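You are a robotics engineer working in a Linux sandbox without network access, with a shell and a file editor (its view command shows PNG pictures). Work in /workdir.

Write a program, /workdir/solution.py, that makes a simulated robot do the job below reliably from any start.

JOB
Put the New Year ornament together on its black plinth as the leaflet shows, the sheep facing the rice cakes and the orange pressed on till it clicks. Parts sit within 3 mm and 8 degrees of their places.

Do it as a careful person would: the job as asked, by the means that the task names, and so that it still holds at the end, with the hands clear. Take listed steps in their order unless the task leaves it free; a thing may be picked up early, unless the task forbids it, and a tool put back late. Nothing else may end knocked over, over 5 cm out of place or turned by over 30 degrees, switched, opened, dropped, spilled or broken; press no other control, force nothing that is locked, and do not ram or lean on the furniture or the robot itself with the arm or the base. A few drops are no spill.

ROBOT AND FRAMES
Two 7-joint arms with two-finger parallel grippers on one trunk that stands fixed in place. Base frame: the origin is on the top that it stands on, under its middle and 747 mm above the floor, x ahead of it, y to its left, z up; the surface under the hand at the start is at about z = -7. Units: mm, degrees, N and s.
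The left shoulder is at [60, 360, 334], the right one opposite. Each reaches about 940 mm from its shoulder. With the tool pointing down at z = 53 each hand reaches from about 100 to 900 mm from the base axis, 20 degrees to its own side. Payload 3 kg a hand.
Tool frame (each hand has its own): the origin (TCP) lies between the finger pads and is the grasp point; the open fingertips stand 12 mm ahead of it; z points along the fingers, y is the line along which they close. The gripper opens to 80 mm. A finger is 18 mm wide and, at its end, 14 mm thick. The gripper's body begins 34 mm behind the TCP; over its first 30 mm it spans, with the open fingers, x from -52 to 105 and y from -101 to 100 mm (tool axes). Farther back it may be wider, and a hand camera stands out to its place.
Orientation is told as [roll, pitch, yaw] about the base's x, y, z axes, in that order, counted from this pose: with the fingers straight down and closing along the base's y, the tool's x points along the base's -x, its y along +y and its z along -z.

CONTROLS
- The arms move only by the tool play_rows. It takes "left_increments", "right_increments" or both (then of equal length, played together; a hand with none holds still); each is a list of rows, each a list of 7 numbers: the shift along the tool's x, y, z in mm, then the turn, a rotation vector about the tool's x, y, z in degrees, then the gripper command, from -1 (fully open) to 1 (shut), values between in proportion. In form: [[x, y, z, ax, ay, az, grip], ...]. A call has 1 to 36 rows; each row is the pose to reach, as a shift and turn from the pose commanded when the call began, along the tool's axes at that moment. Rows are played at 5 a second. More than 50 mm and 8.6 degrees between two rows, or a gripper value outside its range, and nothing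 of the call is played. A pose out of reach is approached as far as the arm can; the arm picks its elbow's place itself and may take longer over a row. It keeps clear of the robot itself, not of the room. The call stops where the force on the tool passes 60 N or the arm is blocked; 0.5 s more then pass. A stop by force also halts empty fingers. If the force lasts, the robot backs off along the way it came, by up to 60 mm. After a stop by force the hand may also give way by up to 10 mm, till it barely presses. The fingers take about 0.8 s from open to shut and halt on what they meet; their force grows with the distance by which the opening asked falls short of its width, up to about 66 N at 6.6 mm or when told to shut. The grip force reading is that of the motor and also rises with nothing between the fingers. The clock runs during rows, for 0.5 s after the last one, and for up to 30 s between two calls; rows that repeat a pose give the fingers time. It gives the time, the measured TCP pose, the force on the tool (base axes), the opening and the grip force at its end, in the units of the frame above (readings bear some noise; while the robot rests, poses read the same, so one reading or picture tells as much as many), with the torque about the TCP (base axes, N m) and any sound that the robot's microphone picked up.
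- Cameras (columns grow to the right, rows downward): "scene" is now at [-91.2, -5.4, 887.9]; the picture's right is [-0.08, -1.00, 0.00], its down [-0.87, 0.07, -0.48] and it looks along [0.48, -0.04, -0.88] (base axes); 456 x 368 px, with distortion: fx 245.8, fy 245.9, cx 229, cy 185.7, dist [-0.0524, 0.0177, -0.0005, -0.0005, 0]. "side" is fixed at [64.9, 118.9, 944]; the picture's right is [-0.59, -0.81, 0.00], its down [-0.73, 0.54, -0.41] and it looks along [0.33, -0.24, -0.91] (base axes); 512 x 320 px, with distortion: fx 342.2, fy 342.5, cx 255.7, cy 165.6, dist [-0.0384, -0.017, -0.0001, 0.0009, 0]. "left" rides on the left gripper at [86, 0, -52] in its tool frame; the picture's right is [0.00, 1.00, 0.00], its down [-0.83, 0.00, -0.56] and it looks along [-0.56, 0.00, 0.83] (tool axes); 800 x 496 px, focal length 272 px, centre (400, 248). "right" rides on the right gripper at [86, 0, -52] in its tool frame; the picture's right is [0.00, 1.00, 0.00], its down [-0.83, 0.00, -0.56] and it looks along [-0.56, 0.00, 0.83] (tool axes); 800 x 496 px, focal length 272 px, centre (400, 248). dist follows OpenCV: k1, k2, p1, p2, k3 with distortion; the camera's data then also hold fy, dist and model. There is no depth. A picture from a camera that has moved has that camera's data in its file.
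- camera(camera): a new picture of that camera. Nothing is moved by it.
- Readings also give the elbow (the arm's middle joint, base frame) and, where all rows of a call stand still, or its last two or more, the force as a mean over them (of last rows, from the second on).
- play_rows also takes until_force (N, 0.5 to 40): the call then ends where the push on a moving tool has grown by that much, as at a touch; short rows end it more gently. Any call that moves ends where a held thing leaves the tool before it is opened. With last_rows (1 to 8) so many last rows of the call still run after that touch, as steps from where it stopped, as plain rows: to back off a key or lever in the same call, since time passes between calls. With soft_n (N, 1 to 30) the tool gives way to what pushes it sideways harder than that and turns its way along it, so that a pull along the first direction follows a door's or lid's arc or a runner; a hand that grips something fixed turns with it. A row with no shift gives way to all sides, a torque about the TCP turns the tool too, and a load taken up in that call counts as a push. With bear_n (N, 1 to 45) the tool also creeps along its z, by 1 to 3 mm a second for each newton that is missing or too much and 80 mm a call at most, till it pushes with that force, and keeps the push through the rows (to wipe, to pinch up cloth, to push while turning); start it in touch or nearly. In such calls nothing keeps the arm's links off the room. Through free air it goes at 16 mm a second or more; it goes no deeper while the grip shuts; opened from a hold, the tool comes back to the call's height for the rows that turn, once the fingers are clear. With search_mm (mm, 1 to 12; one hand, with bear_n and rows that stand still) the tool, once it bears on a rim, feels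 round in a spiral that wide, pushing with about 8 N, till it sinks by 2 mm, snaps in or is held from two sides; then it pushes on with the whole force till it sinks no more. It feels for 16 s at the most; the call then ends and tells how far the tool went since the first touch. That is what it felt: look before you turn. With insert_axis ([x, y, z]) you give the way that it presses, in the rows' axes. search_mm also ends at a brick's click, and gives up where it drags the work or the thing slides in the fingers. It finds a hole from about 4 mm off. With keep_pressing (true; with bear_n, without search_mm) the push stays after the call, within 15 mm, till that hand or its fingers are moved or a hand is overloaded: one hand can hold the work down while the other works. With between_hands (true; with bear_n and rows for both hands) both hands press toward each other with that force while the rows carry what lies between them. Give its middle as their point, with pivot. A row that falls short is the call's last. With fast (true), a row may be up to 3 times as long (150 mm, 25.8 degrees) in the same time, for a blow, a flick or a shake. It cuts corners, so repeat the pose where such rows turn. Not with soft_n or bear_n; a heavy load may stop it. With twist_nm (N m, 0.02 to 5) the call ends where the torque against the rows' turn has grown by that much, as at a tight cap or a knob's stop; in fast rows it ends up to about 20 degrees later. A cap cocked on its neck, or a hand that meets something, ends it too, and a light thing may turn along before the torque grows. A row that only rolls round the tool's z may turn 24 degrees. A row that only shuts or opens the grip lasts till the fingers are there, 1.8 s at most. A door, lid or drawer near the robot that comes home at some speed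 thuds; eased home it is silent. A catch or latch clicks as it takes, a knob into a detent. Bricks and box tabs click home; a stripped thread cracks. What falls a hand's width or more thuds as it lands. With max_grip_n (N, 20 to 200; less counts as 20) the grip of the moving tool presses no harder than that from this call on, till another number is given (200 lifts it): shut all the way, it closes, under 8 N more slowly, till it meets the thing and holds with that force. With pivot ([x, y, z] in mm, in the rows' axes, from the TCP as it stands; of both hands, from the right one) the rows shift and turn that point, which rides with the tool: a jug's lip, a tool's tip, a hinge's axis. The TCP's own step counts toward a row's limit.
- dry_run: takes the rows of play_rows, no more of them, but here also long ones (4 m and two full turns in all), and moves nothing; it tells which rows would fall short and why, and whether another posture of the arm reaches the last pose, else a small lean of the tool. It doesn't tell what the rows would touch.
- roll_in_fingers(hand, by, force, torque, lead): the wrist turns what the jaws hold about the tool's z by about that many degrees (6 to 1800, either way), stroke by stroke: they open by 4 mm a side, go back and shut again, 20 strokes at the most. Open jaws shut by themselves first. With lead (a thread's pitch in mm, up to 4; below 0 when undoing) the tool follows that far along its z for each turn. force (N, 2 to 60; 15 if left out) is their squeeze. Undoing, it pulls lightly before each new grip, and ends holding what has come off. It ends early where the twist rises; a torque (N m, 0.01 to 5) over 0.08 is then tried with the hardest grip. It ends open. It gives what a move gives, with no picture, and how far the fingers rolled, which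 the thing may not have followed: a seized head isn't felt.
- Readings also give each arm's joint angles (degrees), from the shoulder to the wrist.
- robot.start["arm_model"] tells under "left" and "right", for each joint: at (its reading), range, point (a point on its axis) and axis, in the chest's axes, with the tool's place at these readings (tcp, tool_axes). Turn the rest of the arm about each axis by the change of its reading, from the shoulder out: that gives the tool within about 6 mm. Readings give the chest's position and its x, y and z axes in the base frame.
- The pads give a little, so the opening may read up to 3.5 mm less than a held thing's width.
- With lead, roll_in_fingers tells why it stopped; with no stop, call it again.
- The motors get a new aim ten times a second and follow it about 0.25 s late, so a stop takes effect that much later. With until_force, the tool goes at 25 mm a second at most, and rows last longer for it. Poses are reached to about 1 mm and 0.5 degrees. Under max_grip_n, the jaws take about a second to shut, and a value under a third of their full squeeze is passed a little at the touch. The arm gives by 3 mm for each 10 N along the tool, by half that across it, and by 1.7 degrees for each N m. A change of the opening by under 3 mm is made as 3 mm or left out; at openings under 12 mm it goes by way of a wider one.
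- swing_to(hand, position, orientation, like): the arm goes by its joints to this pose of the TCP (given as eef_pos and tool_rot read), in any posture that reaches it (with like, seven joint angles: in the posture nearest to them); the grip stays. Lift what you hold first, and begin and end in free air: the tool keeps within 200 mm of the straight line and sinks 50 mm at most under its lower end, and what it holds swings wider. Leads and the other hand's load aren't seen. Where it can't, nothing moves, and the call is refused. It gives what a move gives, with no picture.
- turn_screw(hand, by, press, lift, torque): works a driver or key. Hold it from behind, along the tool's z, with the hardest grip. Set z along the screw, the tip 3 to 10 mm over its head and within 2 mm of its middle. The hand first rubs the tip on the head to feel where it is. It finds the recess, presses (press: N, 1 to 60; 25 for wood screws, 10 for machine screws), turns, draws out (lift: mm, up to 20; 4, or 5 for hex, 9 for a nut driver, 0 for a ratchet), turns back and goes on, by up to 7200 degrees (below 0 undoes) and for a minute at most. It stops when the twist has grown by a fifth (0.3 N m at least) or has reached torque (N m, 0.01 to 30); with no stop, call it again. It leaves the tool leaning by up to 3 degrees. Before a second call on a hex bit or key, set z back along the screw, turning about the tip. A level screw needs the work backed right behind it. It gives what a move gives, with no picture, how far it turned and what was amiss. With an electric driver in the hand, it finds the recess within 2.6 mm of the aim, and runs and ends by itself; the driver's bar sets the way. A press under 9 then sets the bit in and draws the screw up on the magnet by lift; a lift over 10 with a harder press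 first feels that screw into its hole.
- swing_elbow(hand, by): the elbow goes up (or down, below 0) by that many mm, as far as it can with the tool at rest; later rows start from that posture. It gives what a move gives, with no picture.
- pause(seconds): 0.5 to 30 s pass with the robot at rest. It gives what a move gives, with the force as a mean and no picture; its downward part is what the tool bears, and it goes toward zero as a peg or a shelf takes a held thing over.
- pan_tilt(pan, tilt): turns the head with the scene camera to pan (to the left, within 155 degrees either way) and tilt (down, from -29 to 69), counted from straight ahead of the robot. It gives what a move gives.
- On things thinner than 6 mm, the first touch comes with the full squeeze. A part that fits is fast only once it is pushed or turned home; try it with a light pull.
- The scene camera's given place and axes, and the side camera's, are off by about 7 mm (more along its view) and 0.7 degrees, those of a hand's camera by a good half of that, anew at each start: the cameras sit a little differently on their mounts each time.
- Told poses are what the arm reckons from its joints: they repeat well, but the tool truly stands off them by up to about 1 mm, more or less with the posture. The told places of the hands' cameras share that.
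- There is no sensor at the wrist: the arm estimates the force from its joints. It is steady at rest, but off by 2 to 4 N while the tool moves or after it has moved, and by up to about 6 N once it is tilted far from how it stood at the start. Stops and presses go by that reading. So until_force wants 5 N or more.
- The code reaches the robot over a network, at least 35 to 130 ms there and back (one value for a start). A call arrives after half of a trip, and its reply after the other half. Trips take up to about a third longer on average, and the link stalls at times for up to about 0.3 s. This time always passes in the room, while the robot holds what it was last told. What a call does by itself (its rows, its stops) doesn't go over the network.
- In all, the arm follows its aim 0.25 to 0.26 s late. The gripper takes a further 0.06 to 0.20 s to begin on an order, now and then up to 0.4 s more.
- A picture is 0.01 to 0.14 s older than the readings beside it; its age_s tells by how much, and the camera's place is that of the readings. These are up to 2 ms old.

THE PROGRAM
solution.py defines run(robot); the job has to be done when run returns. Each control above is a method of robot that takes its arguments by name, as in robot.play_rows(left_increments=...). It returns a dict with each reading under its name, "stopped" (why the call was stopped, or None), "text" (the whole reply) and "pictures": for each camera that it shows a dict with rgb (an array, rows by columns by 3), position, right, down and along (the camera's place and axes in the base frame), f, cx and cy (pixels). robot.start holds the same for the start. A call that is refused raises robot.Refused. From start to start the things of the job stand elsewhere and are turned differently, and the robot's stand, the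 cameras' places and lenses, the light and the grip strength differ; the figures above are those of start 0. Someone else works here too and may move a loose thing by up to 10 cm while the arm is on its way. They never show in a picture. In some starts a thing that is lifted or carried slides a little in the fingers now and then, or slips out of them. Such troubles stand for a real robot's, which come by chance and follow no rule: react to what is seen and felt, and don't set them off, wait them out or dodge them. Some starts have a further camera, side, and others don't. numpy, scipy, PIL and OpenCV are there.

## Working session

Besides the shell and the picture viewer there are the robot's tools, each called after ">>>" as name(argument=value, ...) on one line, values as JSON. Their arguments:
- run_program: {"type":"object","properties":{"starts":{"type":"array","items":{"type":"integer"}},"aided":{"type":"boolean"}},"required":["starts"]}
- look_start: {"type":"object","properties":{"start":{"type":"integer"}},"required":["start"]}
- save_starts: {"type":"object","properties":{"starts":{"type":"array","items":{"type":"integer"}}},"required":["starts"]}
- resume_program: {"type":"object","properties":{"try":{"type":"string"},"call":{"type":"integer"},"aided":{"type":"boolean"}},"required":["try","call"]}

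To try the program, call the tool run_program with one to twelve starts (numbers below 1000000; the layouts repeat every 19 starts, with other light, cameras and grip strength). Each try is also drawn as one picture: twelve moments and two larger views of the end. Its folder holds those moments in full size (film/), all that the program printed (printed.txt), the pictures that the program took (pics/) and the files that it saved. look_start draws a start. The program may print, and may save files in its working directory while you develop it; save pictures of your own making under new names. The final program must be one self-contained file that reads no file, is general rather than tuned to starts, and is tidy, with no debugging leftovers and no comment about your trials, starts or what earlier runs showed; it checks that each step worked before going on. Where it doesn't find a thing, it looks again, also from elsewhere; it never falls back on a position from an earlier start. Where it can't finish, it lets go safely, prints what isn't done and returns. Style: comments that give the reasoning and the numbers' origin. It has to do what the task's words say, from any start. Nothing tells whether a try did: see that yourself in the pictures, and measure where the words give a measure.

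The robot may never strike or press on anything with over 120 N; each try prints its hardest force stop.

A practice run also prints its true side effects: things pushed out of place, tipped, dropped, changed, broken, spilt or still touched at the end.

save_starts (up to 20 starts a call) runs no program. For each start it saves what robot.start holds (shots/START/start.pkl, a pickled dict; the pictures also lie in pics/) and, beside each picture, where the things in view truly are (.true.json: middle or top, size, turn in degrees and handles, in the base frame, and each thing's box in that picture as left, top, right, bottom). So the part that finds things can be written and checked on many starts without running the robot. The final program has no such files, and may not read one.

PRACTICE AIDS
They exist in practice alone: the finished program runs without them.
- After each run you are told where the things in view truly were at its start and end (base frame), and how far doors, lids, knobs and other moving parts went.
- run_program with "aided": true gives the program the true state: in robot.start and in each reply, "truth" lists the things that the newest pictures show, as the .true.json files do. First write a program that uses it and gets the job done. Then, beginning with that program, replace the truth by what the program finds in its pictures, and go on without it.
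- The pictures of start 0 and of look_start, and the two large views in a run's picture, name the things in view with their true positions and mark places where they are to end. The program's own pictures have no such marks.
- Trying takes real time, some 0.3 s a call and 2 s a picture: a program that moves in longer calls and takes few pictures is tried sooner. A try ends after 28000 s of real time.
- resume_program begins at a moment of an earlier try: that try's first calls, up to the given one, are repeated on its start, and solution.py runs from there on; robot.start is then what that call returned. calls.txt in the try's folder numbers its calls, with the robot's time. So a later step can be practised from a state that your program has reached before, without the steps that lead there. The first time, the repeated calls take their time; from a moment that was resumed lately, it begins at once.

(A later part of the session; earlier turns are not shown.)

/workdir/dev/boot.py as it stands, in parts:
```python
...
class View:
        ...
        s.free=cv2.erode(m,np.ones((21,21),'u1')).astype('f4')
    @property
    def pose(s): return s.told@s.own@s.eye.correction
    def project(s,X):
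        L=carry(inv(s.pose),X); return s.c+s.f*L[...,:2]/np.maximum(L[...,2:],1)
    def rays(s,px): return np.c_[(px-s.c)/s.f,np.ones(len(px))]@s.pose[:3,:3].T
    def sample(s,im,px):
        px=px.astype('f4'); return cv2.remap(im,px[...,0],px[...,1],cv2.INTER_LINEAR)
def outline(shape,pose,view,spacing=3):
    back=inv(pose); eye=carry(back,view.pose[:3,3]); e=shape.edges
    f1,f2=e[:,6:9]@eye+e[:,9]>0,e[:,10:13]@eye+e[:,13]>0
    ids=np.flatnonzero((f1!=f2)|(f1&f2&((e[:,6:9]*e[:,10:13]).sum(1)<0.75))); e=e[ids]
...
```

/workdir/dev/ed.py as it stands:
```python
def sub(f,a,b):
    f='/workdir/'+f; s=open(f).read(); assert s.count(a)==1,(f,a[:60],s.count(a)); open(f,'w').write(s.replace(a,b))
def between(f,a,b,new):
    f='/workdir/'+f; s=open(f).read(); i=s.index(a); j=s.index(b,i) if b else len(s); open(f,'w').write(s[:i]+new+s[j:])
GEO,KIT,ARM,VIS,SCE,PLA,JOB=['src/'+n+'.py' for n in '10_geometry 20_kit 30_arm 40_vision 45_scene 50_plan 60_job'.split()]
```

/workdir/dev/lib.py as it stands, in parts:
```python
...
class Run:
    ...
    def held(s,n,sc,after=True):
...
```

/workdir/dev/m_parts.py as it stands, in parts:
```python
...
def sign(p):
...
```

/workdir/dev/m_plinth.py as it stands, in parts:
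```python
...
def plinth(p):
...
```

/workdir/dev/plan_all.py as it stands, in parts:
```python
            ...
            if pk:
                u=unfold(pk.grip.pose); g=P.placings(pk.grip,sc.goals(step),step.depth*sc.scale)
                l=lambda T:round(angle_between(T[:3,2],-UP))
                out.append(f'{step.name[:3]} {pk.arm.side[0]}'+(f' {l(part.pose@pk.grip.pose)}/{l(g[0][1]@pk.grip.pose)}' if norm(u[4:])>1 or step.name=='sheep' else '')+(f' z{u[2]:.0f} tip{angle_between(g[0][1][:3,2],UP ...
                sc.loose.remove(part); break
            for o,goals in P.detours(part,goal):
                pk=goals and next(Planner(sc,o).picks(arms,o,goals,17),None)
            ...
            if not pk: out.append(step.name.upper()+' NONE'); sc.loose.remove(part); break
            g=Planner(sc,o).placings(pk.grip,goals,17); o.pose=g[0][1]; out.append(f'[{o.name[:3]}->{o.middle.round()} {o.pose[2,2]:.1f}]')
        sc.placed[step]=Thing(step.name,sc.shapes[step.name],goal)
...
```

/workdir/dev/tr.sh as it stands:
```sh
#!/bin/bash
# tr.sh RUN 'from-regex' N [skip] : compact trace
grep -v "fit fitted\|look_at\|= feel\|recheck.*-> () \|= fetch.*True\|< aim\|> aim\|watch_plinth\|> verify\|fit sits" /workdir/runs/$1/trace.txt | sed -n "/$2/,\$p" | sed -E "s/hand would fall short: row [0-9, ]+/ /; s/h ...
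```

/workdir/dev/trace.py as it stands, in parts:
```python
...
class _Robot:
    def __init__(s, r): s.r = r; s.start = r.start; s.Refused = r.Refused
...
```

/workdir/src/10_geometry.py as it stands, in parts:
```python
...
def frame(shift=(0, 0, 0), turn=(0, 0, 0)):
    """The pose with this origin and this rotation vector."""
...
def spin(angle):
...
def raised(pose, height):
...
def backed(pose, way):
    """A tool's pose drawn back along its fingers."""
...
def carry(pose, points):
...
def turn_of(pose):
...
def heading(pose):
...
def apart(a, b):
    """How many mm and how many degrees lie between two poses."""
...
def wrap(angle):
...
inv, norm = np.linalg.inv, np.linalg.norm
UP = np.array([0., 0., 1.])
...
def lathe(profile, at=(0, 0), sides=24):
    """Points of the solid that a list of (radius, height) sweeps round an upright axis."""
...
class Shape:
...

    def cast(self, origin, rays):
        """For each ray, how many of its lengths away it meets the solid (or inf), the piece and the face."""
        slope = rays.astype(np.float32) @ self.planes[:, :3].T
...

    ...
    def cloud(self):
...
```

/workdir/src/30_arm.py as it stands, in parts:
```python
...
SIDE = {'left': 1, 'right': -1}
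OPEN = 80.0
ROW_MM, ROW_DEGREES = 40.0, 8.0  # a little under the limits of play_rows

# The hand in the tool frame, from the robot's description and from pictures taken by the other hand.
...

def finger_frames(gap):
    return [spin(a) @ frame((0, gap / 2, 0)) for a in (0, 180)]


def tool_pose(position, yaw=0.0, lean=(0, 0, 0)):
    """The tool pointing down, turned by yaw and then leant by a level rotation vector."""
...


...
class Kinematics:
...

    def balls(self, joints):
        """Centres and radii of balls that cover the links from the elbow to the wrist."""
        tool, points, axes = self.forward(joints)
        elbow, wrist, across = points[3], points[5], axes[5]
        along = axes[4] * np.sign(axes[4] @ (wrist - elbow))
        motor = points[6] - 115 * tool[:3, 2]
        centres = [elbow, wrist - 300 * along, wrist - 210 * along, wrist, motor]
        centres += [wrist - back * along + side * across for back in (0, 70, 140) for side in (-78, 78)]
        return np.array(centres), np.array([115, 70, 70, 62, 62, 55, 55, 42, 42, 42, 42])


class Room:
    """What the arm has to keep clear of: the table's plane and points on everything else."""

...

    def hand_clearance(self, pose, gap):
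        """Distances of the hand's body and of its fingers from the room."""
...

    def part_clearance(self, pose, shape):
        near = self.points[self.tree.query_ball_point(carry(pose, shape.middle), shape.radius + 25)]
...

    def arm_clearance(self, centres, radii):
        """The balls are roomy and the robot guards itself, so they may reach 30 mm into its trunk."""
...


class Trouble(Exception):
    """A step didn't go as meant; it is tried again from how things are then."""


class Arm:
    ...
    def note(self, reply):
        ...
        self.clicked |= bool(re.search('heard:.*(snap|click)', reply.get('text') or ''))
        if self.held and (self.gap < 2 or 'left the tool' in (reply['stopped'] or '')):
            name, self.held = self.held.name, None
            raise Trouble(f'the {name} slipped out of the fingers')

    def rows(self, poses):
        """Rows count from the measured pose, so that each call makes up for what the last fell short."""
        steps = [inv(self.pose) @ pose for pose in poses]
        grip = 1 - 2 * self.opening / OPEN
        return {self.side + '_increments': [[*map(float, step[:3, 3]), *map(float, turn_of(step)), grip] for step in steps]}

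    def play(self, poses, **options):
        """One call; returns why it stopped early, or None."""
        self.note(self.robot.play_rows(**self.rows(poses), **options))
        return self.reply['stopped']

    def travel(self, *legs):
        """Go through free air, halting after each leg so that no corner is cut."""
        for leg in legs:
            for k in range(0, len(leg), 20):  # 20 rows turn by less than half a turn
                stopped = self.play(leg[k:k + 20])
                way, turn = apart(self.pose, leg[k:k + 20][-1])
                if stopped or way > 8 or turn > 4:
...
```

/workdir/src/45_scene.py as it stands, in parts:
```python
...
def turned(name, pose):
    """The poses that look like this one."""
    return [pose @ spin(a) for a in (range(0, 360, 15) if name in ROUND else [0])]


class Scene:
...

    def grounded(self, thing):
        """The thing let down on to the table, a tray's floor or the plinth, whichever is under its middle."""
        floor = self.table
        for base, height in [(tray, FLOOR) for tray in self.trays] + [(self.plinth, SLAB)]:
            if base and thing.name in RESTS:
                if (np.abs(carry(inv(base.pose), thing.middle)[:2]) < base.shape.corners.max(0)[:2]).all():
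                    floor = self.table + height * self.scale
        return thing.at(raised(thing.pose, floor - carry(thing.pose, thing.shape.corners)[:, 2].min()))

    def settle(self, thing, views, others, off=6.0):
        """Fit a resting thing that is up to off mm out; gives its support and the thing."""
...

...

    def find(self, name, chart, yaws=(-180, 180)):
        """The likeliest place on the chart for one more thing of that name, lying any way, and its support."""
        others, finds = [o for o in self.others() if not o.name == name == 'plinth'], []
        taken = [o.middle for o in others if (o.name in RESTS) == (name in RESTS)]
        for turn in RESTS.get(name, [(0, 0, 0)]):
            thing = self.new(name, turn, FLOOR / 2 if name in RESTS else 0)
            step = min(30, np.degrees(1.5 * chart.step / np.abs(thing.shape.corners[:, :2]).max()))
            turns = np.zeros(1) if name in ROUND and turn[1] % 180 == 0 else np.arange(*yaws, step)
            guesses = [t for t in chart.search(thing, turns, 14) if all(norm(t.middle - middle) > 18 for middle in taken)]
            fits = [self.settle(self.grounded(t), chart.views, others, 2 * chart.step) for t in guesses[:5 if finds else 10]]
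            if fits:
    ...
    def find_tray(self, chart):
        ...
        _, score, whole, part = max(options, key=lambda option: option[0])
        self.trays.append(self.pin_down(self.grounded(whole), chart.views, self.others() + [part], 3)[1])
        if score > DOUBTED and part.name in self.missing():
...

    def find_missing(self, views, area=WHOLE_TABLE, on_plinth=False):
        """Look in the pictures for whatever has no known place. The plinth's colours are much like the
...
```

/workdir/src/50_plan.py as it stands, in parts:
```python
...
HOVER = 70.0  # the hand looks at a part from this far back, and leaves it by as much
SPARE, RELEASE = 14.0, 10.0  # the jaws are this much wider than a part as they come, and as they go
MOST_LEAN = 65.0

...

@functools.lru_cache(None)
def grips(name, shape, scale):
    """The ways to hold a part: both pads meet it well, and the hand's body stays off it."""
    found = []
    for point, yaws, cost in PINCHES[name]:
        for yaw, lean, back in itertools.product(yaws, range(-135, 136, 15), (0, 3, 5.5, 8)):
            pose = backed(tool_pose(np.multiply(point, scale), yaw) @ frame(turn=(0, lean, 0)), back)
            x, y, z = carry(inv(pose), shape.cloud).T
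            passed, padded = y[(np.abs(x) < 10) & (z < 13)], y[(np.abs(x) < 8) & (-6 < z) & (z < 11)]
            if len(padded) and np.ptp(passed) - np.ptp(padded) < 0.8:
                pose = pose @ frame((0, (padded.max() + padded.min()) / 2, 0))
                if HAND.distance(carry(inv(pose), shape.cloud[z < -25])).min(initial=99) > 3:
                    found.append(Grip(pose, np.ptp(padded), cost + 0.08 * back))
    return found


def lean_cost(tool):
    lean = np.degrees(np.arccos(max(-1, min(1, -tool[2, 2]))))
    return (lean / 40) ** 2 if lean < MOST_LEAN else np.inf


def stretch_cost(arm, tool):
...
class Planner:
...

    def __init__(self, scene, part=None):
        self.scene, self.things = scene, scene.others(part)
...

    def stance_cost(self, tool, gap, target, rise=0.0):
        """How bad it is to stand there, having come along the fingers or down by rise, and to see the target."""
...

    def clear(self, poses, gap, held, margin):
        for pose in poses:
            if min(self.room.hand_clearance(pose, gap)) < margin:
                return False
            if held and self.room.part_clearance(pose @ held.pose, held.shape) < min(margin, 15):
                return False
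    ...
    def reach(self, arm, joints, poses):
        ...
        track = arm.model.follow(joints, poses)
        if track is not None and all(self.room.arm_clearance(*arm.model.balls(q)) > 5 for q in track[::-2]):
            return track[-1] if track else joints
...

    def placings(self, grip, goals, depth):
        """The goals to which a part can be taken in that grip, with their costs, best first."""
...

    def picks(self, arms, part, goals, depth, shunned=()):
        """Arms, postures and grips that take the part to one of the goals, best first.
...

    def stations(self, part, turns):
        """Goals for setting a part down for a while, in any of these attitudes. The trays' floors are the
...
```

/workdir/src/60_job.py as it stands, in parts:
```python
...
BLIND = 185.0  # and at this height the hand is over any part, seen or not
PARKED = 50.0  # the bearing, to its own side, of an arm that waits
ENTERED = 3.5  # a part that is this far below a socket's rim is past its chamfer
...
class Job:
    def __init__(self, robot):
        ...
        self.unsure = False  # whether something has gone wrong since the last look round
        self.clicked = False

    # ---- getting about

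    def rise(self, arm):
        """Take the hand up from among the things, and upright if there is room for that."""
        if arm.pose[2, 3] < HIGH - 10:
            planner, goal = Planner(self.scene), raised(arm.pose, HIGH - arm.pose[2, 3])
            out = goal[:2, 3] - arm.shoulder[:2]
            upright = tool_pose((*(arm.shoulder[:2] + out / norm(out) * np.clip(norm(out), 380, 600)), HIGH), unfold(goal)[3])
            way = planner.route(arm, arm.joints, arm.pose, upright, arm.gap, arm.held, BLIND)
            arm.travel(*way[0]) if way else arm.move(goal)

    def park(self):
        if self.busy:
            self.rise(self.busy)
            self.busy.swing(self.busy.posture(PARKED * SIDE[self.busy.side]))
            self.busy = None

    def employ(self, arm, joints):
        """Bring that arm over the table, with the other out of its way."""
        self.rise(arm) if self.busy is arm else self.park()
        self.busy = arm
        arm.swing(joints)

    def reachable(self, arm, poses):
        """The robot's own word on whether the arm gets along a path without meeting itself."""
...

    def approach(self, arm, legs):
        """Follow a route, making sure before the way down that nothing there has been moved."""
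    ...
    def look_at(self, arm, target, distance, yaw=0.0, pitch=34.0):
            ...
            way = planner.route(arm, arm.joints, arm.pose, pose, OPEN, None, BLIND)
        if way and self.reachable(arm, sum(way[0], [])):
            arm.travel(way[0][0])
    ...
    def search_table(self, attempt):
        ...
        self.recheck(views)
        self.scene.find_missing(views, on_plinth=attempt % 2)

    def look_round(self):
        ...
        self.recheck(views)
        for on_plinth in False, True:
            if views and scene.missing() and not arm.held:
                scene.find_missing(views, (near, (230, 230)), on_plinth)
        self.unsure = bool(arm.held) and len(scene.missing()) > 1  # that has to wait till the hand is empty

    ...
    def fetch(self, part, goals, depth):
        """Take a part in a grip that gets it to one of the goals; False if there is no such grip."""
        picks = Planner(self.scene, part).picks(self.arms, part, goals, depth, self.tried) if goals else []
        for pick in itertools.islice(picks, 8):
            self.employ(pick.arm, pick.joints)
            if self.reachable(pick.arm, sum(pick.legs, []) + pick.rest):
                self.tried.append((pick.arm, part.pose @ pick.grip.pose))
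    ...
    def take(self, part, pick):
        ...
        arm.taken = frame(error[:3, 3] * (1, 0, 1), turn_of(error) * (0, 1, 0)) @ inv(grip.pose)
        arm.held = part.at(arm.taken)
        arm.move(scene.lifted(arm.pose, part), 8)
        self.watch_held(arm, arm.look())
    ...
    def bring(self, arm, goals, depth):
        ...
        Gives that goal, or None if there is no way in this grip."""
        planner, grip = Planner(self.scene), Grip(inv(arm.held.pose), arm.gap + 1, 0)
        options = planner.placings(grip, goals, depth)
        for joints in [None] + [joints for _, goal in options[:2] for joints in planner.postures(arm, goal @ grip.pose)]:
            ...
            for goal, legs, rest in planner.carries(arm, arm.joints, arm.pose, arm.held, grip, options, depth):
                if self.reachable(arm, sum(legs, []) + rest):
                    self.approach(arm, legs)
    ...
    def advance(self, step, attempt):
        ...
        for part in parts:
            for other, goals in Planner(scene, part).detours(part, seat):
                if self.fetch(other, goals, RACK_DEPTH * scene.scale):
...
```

View /workdir/v/a.png

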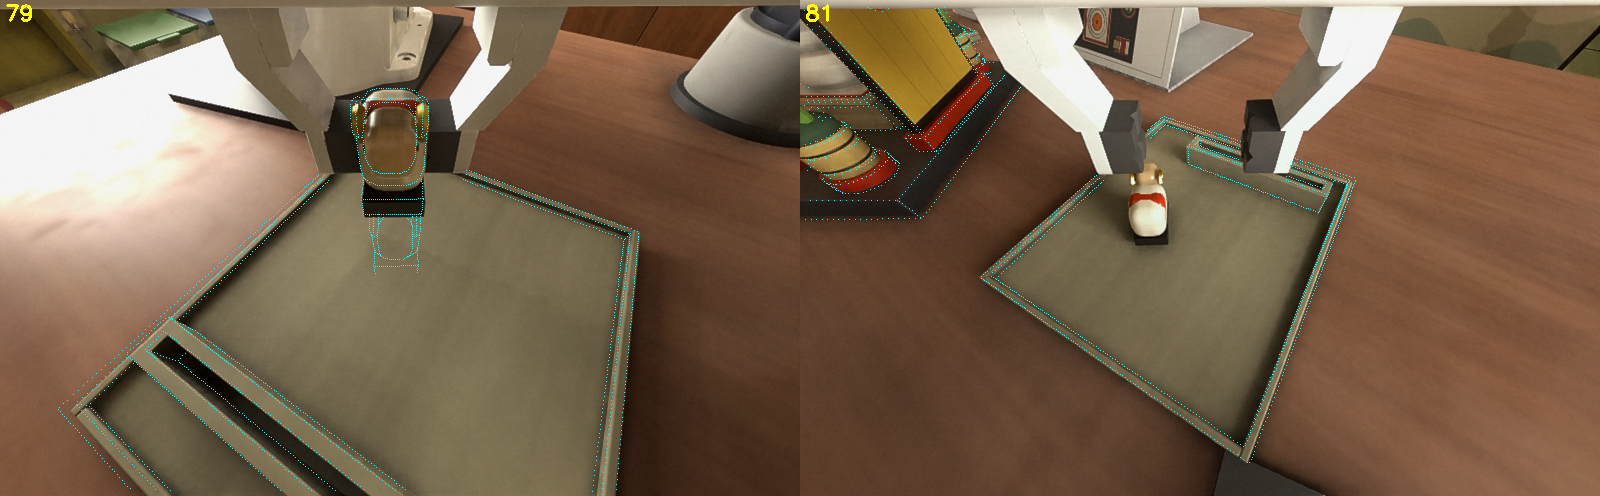

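```bash
cd /workdir && dev/tr.sh 011_start3 'do orange' 26 | tail -14; cat > /tmp/e3.py <<'E'
exec(open('/workdir/dev/ed.py').read())
# ---- arm
sub(ARM,'''

def finger_frames(gap):''','''
# The left arm while it waits, turned out to its side: shoulder and upper arm, as far as the robot's guard keeps off them.
WAITING = Shape([('white', lathe([(85, -160), (85, 160)], sides=12)[:, [2, 0, 1]] + (60, 360, 334)),
                 ('white', np.vstack([lathe([(85, 334)], (60, 360), 12), lathe([(125, 620), (100, 730)], (60, 240), 12)]))])


def finger_frames(gap):''')
between(ARM,"    def balls(self","class Room",'''    def balls(self, joints):
        """Centres and radii of balls that cover the links from the elbow to the wrist."""
        tool, points, axes = self.forward(joints)
        elbow, wrist, across = points[3], points[5], axes[5]
        along = axes[4] * np.sign(axes[4] @ (wrist - elbow))
        motor = points[6] - 115 * tool[:3, 2]
        centres = [elbow, wrist - 300 * along, wrist - 210 * along, wrist, motor]
        centres += [wrist - back * along + side * across for back in (0, 70, 140) for side in (-78, 78)]
        return np.array(centres), np.array([115, 70, 70, 62, 62, 55, 55, 42, 42, 42, 42])


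''')
between(ARM,"    def hand_clearance(","    def part_clearance",'''    def hand_clearance(self, pose, gap, floor=-np.inf):
        """Distances of the hand's body and of its fingers from the room; for the fingers, from what is over that floor."""
        points = self.points[self.tree.query_ball_point(carry(pose, (0, 0, -80)), 175)]
        local = carry(inv(pose), points)
        near = local[(np.abs(local - (30, 0, -95)) < (115, 135, 135)).all(1)]
        body = HAND.distance(near).min(initial=carry(pose, HAND.corners)[:, 2].min() - self.table)
        near = local[(np.abs(local - (0, 0, -10)) < (30, 85, 45)).all(1) & (points[:, 2] > floor + 2)]
        fingers = min(FINGER.distance(carry(inv(finger), near)).min(initial=np.inf) for finger in finger_frames(gap))
        return body, min(fingers, fingertips(pose, gap) - self.table) if floor < self.table - 9 else fingers

''')
sub(ARM,'''def tool_pose(position''','''def fingertips(pose, gap):
    """The height of the fingers' lowest corner."""
    return min(carry(pose @ finger, FINGER.corners)[:, 2].min() for finger in finger_frames(gap))


def tool_pose(position''')
between(ARM,"    def arm_clearance(","class Trouble",'''    def arm_clearance(self, arm, joints, tool):
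        """Distance of an arm's links from the room, and of its hand too from the other arm.
        The balls are roomy and the robot guards itself, so they may reach 30 mm into the robot."""
        centres, radii = arm.model.balls(joints)
        things = np.minimum(self.things.query(centres, distance_upper_bound=200)[0], centres[:, 2] - self.table)
        mirror = (1, -SIDE[arm.side], 1)
        robot = np.minimum(TRUNK.distance(centres), WAITING.distance(centres * mirror)) + 30
        return min((np.minimum(things, robot) - radii).min(), WAITING.distance(carry(tool, HAND.cloud[::23]) * mirror).min())


''')
sub(ARM,'''        self.clicked = False
        self.mount''','''        self.width = 0.0  # the gap at which they took it
        self.clicked = False
        self.mount''')
sub(ARM,'''        if self.held and (self.gap < 2 or 'left the tool' in (reply['stopped'] or '')):
            name, self.held = self.held.name, None
''','''        if self.held and (self.gap < 0.45 * self.width or 'left the tool' in (reply['stopped'] or '')):
            name, self.held = self.held.name, None
            self.grip(self.width + RELEASE)  # or they would shut on the peg, and lift the plinth by it
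''')
sub(PLA,"SPARE, RELEASE = 14.0, 10.0  # the jaws are this much wider than a part as they come, and as they go\n","")
sub(ARM,"OPEN = 80.0\n","OPEN = 80.0\nSPARE, RELEASE = 14.0, 10.0  # the jaws are this much wider than a part as they come, and as they go\n")
between(ARM,"    def rows(self","    def play(self",'''    def rows(self, poses):
        """Rows count from the measured pose, so that each call makes up for what the last fell short.
        Their rotation vectors keep growing past half a turn, so that the way round stays the same."""
        rows, turn = [], np.zeros(3)
        for step in inv(self.pose) @ np.array(poses):
            short = turn_of(step)
            turn = min((short, short - 360 * short / max(norm(short), 1e-9)), key=lambda option: norm(option - turn))
            rows.append([*step[:3, 3].tolist(), *turn.tolist(), 1 - 2 * self.opening / OPEN])
        return {self.side + '_increments': rows}

    def gets_along(self, legs):
        """The robot's own word on whether the arm can follow a path without meeting itself."""
        stride = sum(map(len, legs)) // (36 - len(legs)) + 1
        poses = [pose for leg in legs for pose in leg[::-stride][::-1]]
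        return not poses or 'would fall short' not in self.robot.dry_run(**self.rows(poses))['text']

''')
# ---- scene
between(SCE,"    def grounded(","    def settle(",'''    def grounded(self, thing):
        """The thing let down on to the table or, if it is a part, on to what is under most of its middle."""
        eye = np.array((*thing.middle[:2], self.table + 1000))
        rays = np.array(list(itertools.product((-9, 0, 9), (-9, 0, 9), [-1000])), float)
        bases = [t for t in self.others() if t not in self.loose] if thing.name in RESTS else []
        drop = np.percentile(np.min([base.cast(eye, rays)[0] for base in bases] + [np.ones(9)], 0), 75)
        return thing.at(raised(thing.pose, eye[2] - 1000 * drop - thing.bottom))

''')
sub(VIS,'''    def cast(self, origin, rays):
        back''','''    @property
    def bottom(self):
        return carry(self.pose, self.shape.corners)[:, 2].min()

    def distance(self, other):
        """How far it is from another thing; below 0 where it reaches into that."""
        return other.shape.distance(carry(inv(other.pose) @ self.pose, self.shape.cloud[::5])).min()

    def cast(self, origin, rays):
        back''')
sub(SCE,"def find(self, name, chart, yaws=(-180, 180)):","def find(self, name, chart, yaws=(-180, 180), floor=0.0):")
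sub(SCE,"thing = self.new(name, turn, FLOOR / 2 if name in RESTS else 0)","thing = self.new(name, turn, floor)")
sub(SCE,'''        taken = [o.middle for o in others if (o.name in RESTS) == (name in RESTS)]
''','''        taken = [o.middle for o in others if (o.name in RESTS) == (name in RESTS)]
        solids = [self.plinth] if name in RESTS else []
''')
sub(SCE,'''            guesses = [t for t in chart.search(thing, turns, 14) if all(norm(t.middle - middle) > 18 for middle in taken)]
            fits = [self.settle(self.grounded(t), chart.views, others, 2 * chart.step) for t in guesses[:5 if finds else 10]]''',
'''            guesses = [t for t in map(self.grounded, chart.search(thing, turns, 14))
                       if all(norm(t.middle - middle) > 18 for middle in taken) and all(t.distance(o) > -7 for o in solids)]
            fits = [self.settle(t, chart.views, others, 2 * chart.step) for t in guesses[:5 if finds else 10]]''')
between(SCE,"    def find_missing(",None,'''    def find_missing(self, views, area=WHOLE_TABLE):
        """Look in the pictures for whatever has no known place. The plinth's colours are much like the
        parts', so it comes last."""
        chart = self.chart(views, area, blind=[self.plinth, *self.placed.values()])
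        for _ in range(2 - len(self.trays)):
            self.find_tray(chart)
        for name in self.missing():
            for score, part in self.candidates(name, chart):
                if score > FOUND:
                    self.loose.append(part)
                    break

    def candidates(self, name, chart):
        """Places for a part with their supports: in its rack, anywhere on the chart, and close by or on the plinth."""
        for tray in self.trays:
            if tray.name == name + ' tray':
                yield self.pin_down(self.racked(tray), chart.views, self.others(), 2)
        yield self.find(name, chart, floor=FLOOR / 2)
        chart = self.chart(chart.views, (self.plinth.middle[:2], (190, 190)))
        score, part = max((self.find(name, chart, floor=floor) for floor in (0, SLAB, STAND)), key=lambda found: found[0])
        yield score - 0.08, part
''')
sub(SCE,"self.trays.append(self.pin_down(self.grounded(whole), chart.views, self.others() + [part], 3)[1])",
        "self.trays.append(self.grounded(self.pin_down(self.grounded(whole), chart.views, self.others() + [part], 3)[1]))")
# ---- plan
between(PLA,"@functools.lru_cache(None)\ndef grips","def lean_cost",'''@functools.lru_cache(None)
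def grips(name, shape, scale):
    """The ways to hold a part: both pads meet it well, and the hand's body stays off it. The pads are soft,
    so a part that they meet far from their middles tips over between them, and a small slide loses it."""
    found = []
    for point, yaws, cost in PINCHES[name]:
        for yaw, lean, back in itertools.product(yaws, range(-135, 136, 15), (0, 3, 5, 7, 9, 11)):
            pose = backed(tool_pose(np.multiply(point, scale), yaw) @ frame(turn=(0, lean, 0)), back)
            points = carry(inv(pose), shape.cloud)
            x, y, z = points.T
            passed, padded = y[(np.abs(x) < 10) & (z < 13)], points[(np.abs(x) < 9) & (-7 < z) & (z < 12)]
            if len(padded) and np.ptp(passed) - np.ptp(padded[:, 1]) < 0.8:
                ends = padded[:, 1].min(), padded[:, 1].max()
                off = max(norm(padded[np.abs(padded[:, 1] - end) < 0.6].mean(0)[::2] - (0, 2.5)) for end in ends)
                pose = pose @ frame((0, sum(ends) / 2, 0))
                if off < 7.5 and HAND.distance(carry(inv(pose), shape.cloud[z < -25])).min(initial=99) > 3:
                    found.append(Grip(pose, np.ptp(ends), cost + 0.025 * off ** 2 + 0.03 * back))
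    return found


''')
between(PLA,"    def __init__(self, scene, part=None):","        easel =",'''    def __init__(self, scene, part=None, leeway=0.0):
        self.scene, self.things = scene, scene.others(part)
        self.leeway = leeway  # a plan that is under way may cut its margins by this much
''')
between(PLA,"    def stance_cost(","    def clear(",'''    def stance_cost(self, tool, gap, part, depth=0.0):
        """How bad it is to stand there round a part, to get away along the fingers or straight up out of a
        socket that deep, and to see the part or the socket's rim from there."""
        floor, body, fingers = part.bottom, np.inf, np.inf
        if fingertips(tool, gap) < floor + 1 - self.leeway:
            return np.inf
        for pose in [backed(tool, way) for way in (0, 12, 35, HOVER)] + [raised(tool, (depth + 30) * k) for k in (0.3, 0.6, 1)]:
            body, fingers = np.minimum((body, fingers), self.room.hand_clearance(pose, gap, floor))
            if body < 2 - self.leeway or fingers < 1.2 - self.leeway:
                return np.inf
        eye, target = carry(raised(tool, 15), CAMERA), part.pose[:3, 3] + depth * UP if depth else part.middle
        hidden = any(thing.cast(eye, (target - eye)[None])[0][0] < 0.8 for thing in self.things)
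        return (max(0, 15 - body) / 9) ** 2 + (max(0, 7 - fingers) / 4) ** 2 + hidden

''')
sub(PLA,'''            if min(self.room.hand_clearance(pose, gap)) < margin:
                return False
            if held and self.room.part_clearance(pose @ held.pose, held.shape) < min(margin, 15):''','''            if min(self.room.hand_clearance(pose, gap)) < margin - self.leeway:
                return False
            if held and self.room.part_clearance(pose @ held.pose, held.shape) < min(margin, 15) - self.leeway:''')
sub(PLA,"all(self.room.arm_clearance(*arm.model.balls(q)) > 5 for q in track[::-2]):",
 "all(self.room.arm_clearance(arm, q, pose) > 5 - 3 * self.leeway\n                                     for q, pose in zip(track[::-2], poses[::-2])):")
between(PLA,"    def placings(","    def picks(",'''    def placings(self, arm, part, grip, goals, depth):
        """The best few goals to which that arm can take a part in that grip, with their costs, best first."""
        def rated():
            rough = [(cost + lean_cost(goal @ grip.pose) + stretch_cost(arm, goal @ grip.pose), goal) for cost, goal in goals]
            for cost, goal in sorted((option for option in rough if option[0] < np.inf), key=lambda option: option[0]):
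                cost += self.stance_cost(goal @ grip.pose, grip.width + RELEASE, part.at(goal), depth)
                if cost < np.inf:
                    yield cost, goal

        return sorted(itertools.islice(rated(), 16), key=lambda option: option[0])

    def carries(self, arm, joints, start, part, grip, options, depth):
        """Ways to get the part from start to those goals, best first: each goal, the legs to over it, and the
        legs down to it and away."""
        def effort(option):
            return option[0] + abs(wrap(unfold(option[1] @ grip.pose)[3] - unfold(start)[3])) / 400

        for _, goal in sorted(options, key=effort)[:8]:
            tool = goal @ grip.pose
            over = raised(tool, depth + 25)
            way = self.route(arm, joints, start, over, grip.width, part.at(inv(grip.pose)))
            rest = [line(over, tool), line(tool, backed(tool, HOVER))]
            if way and self.reach(arm, way[1], sum(rest, [])) is not None:
                yield goal, way[0], rest

''')
between(PLA,"    def picks(","    def stations(",'''    def picks(self, arms, part, goals, depth, shunned=(), patience=50):
        """Arms, postures and grips that take the part to one of the goals, best first.
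        Candidates are rated by their leans at first, and fully only when they come to the top."""
        ways = grips(part.name, part.shape, self.scene.scale) if goals else []
        placings = functools.lru_cache(None)(lambda arm, k: self.placings(arm, part, ways[k], goals, depth))
        queue, count, poses = [], itertools.count(), turned(part.name, part.pose)
        for (k, grip), arm in itertools.product(enumerate(ways), arms):
            tools = [tool for tool in poses @ grip.pose if lean_cost(tool) < np.inf]
            least = tools and min(cost + lean_cost(goal @ grip.pose) + stretch_cost(arm, goal @ grip.pose) for cost, goal in goals)
            queue += [(grip.cost + least + lean_cost(tool) + stretch_cost(arm, tool), next(count), least, 0, k, arm, tool)
                      for tool in tools if least < np.inf]
        heapq.heapify(queue)
        failed = list(shunned) * 2
        while queue and len(failed) < 2 * len(shunned) + patience:
            cost, _, assumed, counted, k, arm, tool = heapq.heappop(queue)
            # What is like a failed try comes later.
            cost += sum(other is arm and np.trace(pose[:3, :3].T @ tool[:3, :3]) > 2.5 for other, pose in failed[counted:])
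            if assumed is not None:
                cost += self.stance_cost(tool, min(ways[k].width + SPARE, OPEN), part)
                cost += placings(arm, k)[0][0] - assumed if cost < np.inf and placings(arm, k) else np.inf
            if cost == np.inf:
                continue
            if queue and cost > queue[0][0]:
                heapq.heappush(queue, (cost, next(count), None, len(failed), k, arm, tool))
                continue
            failed.append((arm, tool))
            hover, lifted = backed(tool, HOVER), self.scene.lifted(tool, part)
            down_and_up = [line(hover, tool), line(tool, lifted)]
            for joints in self.postures(arm, tool):
                way = self.route(arm, joints, arm.model.forward(joints)[0], hover, ways[k].width + SPARE)
                end = self.reach(arm, way[1], sum(down_and_up, [])) if way else None
                onward = end is not None and next(self.carries(arm, end, lifted, part, ways[k], placings(arm, k), depth), None)
                if onward:
                    yield Pick(arm, joints, ways[k]._replace(pose=inv(part.pose) @ tool), way[0], down_and_up + onward[1] + onward[2])
                    break

''')
between(PLA,"    def stations(",None,'''    def spots(self, part):
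        """The most open places to set a part down, with their costs: flat ones on the trays, and on the table
        between the job's own things, where nothing foreign lies."""
        scene, reach = self.scene, 0.8 * part.shape.radius + 8
        known = [carry(t.pose, t.shape.corners)[:, :2] for t in self.things]
        hull = ConvexHull(np.vstack(known + [carry(scene.leaflet.pose, [(-150, -98, 0), (150, -98, 0)])[:, :2]])).equations
        spots = np.mgrid[200:620:12, -500:500:12].reshape(2, -1).T
        heights = self.room.points[:, 2] - scene.table
        rims, standing = (cKDTree(self.room.points[heights > least, :2]).query(spots)[0] for least in (FLOOR + 2, 26))
        costs = (np.maximum(130 - standing, 0) / 80) ** 2 + (norm(spots - (420, 0), axis=1) / 450) ** 2
        costs[(rims < reach) | ((spots @ hull[:, :2].T + hull[:, 2]).max(1) > -reach)] = np.inf
        for _ in range(6):
            if costs.min() < np.inf:
                yield costs.min(), spots[costs.argmin()]
                costs[norm(spots - spots[costs.argmin()], axis=1) < 70] = np.inf

    def stations(self, part, turns):
        """Goals for setting a part down for a while, in any of these attitudes."""
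        return [(cost, self.scene.grounded(part.at(frame((*(spot - part.at(turn).middle[:2]), 0)) @ turn)).pose)
                for cost, spot in self.spots(part) for turn in turns]

    def waypoints(self, part, seat):
        """Lists of goals that bring a part nearer to how it is to stand at its seat, the most helpful first."""
        scene, yaws = self.scene, [spin(heading(seat) + a) for a in range(0, 360, 60)]
        now = part.pose.copy()
        now[:3, 3] = 0
        if part.name in RACKS:  # these can't stand by themselves
            yield [(0, scene.racked(tray).pose @ spin(a)) for tray in scene.trays if tray.name == part.name + ' tray' for a in (0, 180)]
        else:
            for rest in (frame(turn=turn) for turn in RESTS[part.name]):
                if rest[2, 2] > min(now[2, 2] + 0.2, 0.99):
                    yield self.stations(part, [yaw @ rest for yaw in yaws])
        if now[2, 2] < 0.9:
            yield self.stations(part, [yaw @ now for yaw in yaws])

    def detours(self, arms, part, step):
        """For a part that no grip takes straight to its seat: what to move first, and to which goals. Best
        are those from which the seat can be reached. If the part is boxed in, a neighbour has to go."""
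        scene, doubtful = self.scene, []

        def onward(goal):
            return any(self.picks(arms, part.at(goal), scene.goals(step), step.depth * scene.scale, patience=4))

        for goals in self.waypoints(part, scene.seat(step)):
            goals = [(cost, goal) for cost, goal in goals if max(apart(goal, part.pose)) > 30]
            if any(self.picks(arms, part, goals, RACK_DEPTH, patience=25)):
                yield part, [(cost, goal) for cost, goal in goals if onward(goal)]
                doubtful.append((part, goals))
        yield from doubtful
        for other in sorted(scene.loose, key=lambda other: norm(other.middle - part.middle))[1:4]:
            if norm(other.middle - part.middle) < 150:
                yield other, [(cost, goal) for cost, goal in next(Planner(scene, other).waypoints(other, other.pose))
                              if norm(other.at(goal).middle - part.middle) > 150]
''')
sub(SCE,"    return [pose @ spin(a) for a in (range(0, 360, 15) if name in ROUND else [0])]","    return np.array([pose @ spin(a) for a in (range(0, 360, 15) if name in ROUND else [0])])")
# ---- job
sub(JOB,"PARKED = 50.0","PARKED = 90.0")
between(JOB,"    def rise(","    def park(",'''    def rise(self, arm):
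        """Take the hand up from among the things, and upright if there is room for that."""
        if arm.pose[2, 3] > HIGH - 10:
            return
        planner, (x, y, _) = Planner(self.scene, leeway=1.5), arm.pose[:3, 3] - arm.shoulder
        bearing, out = np.clip(np.degrees(np.arctan2(y, x)), -50, 50), np.clip(np.hypot(x, y), 380, 560)
        above = raised(arm.pose, HIGH - arm.pose[2, 3])
        spot = (*(arm.shoulder + carry(spin(bearing), (out, 0, 0)))[:2], HIGH)
        goals = [tool_pose(spot, unfold(above)[3] + turn) for turn in (0, 45, -45)] + [frame(spot - above[:3, 3]) @ above]
        for goal in goals:
            way = planner.route(arm, arm.joints, arm.pose, goal, arm.gap, arm.held)
            if way and arm.gets_along(way[0]):
                return arm.travel(*way[0])
        # Hemmed in: straight up as far as the robot lets it, and once it is over everything, away from the robot.
        arm.play(line(arm.pose, above))
        if BLIND < arm.pose[2, 3] < HIGH - 10:
            arm.play(line(arm.pose, frame((330 - arm.pose[0, 3], -arm.pose[1, 3] / 2, 0)) @ arm.pose))
            arm.play(line(arm.pose, raised(arm.pose, HIGH - arm.pose[2, 3])))

''')
between(JOB,"    def reachable(","    def approach(","")
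sub(JOB,"if way and self.reachable(arm, sum(way[0], [])):","if way and arm.gets_along(way[0]):")
sub(JOB,"self.scene.find_missing(views, on_plinth=attempt % 2)","self.scene.find_missing(views)")
sub(JOB,'''        for on_plinth in False, True:
            if views and scene.missing() and not arm.held:
                scene.find_missing(views, (near, (230, 230)), on_plinth)
''','''        if views and not arm.held:
            scene.find_missing(views, (near, (230, 230)))
''')
sub(JOB,"picks = Planner(self.scene, part).picks(self.arms, part, goals, depth, self.tried) if goals else []\n        for pick in itertools.islice(picks, 8):",
        "for pick in itertools.islice(Planner(self.scene, part).picks(self.arms, part, goals, depth, self.tried), 8):")
sub(JOB,"if self.reachable(pick.arm, sum(pick.legs, []) + pick.rest):","if pick.arm.gets_along(pick.legs + pick.rest):")
sub(JOB,"        arm.held = part.at(arm.taken)\n","        arm.held, arm.width = part.at(arm.taken), arm.gap\n")
sub(JOB,'''        planner, grip = Planner(self.scene), Grip(inv(arm.held.pose), arm.gap + 1, 0)
        options = planner.placings(grip, goals, depth)''','''        planner, grip = Planner(self.scene, leeway=1.5), Grip(inv(arm.held.pose), arm.gap + 1, 0)
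        options = planner.placings(arm, arm.held, grip, goals, depth)''')
sub(JOB,"if self.reachable(arm, sum(legs, []) + rest):","if arm.gets_along(legs + rest):")
sub(JOB,"Planner(scene, part).detours(part, seat)","Planner(scene, part).detours(self.arms, part, step)")
sub('dev/plan_all.py',"P.detours(part,goal)","P.detours(arms,part,step)")
sub('dev/plan_all.py',"P.placings(pk.grip,","P.placings(pk.arm,part,pk.grip,"); sub('dev/plan_all.py',"Planner(sc,o).placings(pk.grip,","Planner(sc,o).placings(pk.arm,o,pk.grip,")
sub('dev/plan_all.py',"{pk.arm.side[0]}'+","{pk.arm.side[0]}'+(f' y{u[3]:.0f}' if step.name=='bamboo' else f' z{u[2]:.0f}' if step.name in ROUND else '')+")
E
python /tmp/e3.py; export OMP_NUM_THREADS=1 OPENBLAS_NUM_THREADS=1; (python dev/plan_all.py 0 1 3 4 5 6 8 > /tmp/o1 2>&1 & python dev/plan_all.py 2 9 10 12 13 15 16 18 > /tmp/o2 2>&1; wait); cat /tmp/o1 /tmp/o2
```

```text
 264 57 < lower -> True 
 264 57 > press left
 265 57 play l 11 [ 0 0 20 0 0 0 1.] uf22 | pos [259.1, -50.0, 98.5] F [1.2, -0.7, 1.3] gap 27.0 36.9 | TOUCH ['heard: snap']
 266 57 play l 2 [0 0 0 0 0 0 0.1] {} | pos [259.0, -49.9, 99.5] F [-0.3, -0.3, 0.8] gap 38.0 0.0 | 
 268 58 = sits orange view61 -> True 
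 268 58 > do sign
 273 59 > take sign[326.7 199 -2.2 0 -0.2 -85.1] Pick(right [ 66 -30 0 137 0 73 -29.] grip[ -1.4 0 56.2 180 0 -15 0 ] w5.8)
 277 59 settle sign (view63) 0.82 [ 0.6 -0.25 0.12 0.02 -0.01 -0.22]
 279 59 play r 10 [ 0 -0.4 29.6 0.2 0.3 -0.2 0.5] uf8.0 | pos [327.1, 200.3, 54.5] F [-0.1, -1.1, 0.7] gap 19.6 0.1 | 
 280 59 play r 2 [ 0 0 0 0 0 0 1.] {} | pos [327.1, 200.3, 54.5] F [-0.1, -1.1, 1.0] gap 5.8 36.7 | 
 282 59 = watch_held right view64 -> 0.81 [ -2.18 0.06 56.23 179.94 -0.26 -14.74 0 ]
 282 59 > insert right sign
 287 59 = bring right ((0, [311.4 9.7 12.5 29.7 0 0 0 ])) -> [311.4 9.7 12.5 29.7 0 0 0 ] 
 288 59 = watch_held right view66 -> 0.78 [ -1.77 0.06 56.2 -179.99 -0.26 -15.01 0 ]
Still running in the background as job /tmp/bash_jobs.1000/9f48ca70c83b (pid 1590).
```

```bash
cd /workdir; cat /tmp/o1 /tmp/o2; ls /tmp/bash_jobs.1000/9f48ca70c83b; ps aux | grep python | head; wc -l src/*.py
```

```text
0 scr r; bam l y-120; bam r y-60 15/15; lar r z19 15/15; sma l z13; ora r z14; sig l 15/15; she r 15/20 z30 tip14 c2.8 51
Traceback (most recent call last):
  File "/workdir/dev/plan_all.py", line 22, in <module>
    g=Planner(sc,o).placings(pk.arm,o,pk.grip,goals,17); o.pose=g[0][1]; out.append(f'[{o.name[:3]}->{o.middle.round()} {o.pose[2,2]:.1f}]')
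                                                                ~^^^
IndexError: list index out of range
2 scr r; bam r y-120 15/15; [bam->[284.  40.   9.] 0.0]; [bam->[392.  16.   9.] 0.0]; [bam->[284.  40.   9.] 0.0]; [bam->[284.  40.  32.] 1.0]; bam l y-0 15/15; lar l z21 15/15; sma r z17 30/30; ora l z15; sig l 15/15; she l 0/11 z33 tip11 c3.8 317
9 scr l; bam r y-120 15/15; [bam->[368.  64.  35.] 1.0]; bam r y-60 15/15; lar r z21 15/15; sma l z14; ora l z15; sig l 15/15; she l 15/20 z31 tip14 c3.1 164
pid
stderr
stdout
waiter
agent     1742  0.0  0.0   4320  2664 ?        S    07:42   0:00 grep python
  171 src/10_geometry.py
   90 src/20_kit.py
  256 src/30_arm.py
  291 src/40_vision.py
  160 src/45_scene.py
  226 src/50_plan.py
  458 src/60_job.py
 1652 total
```

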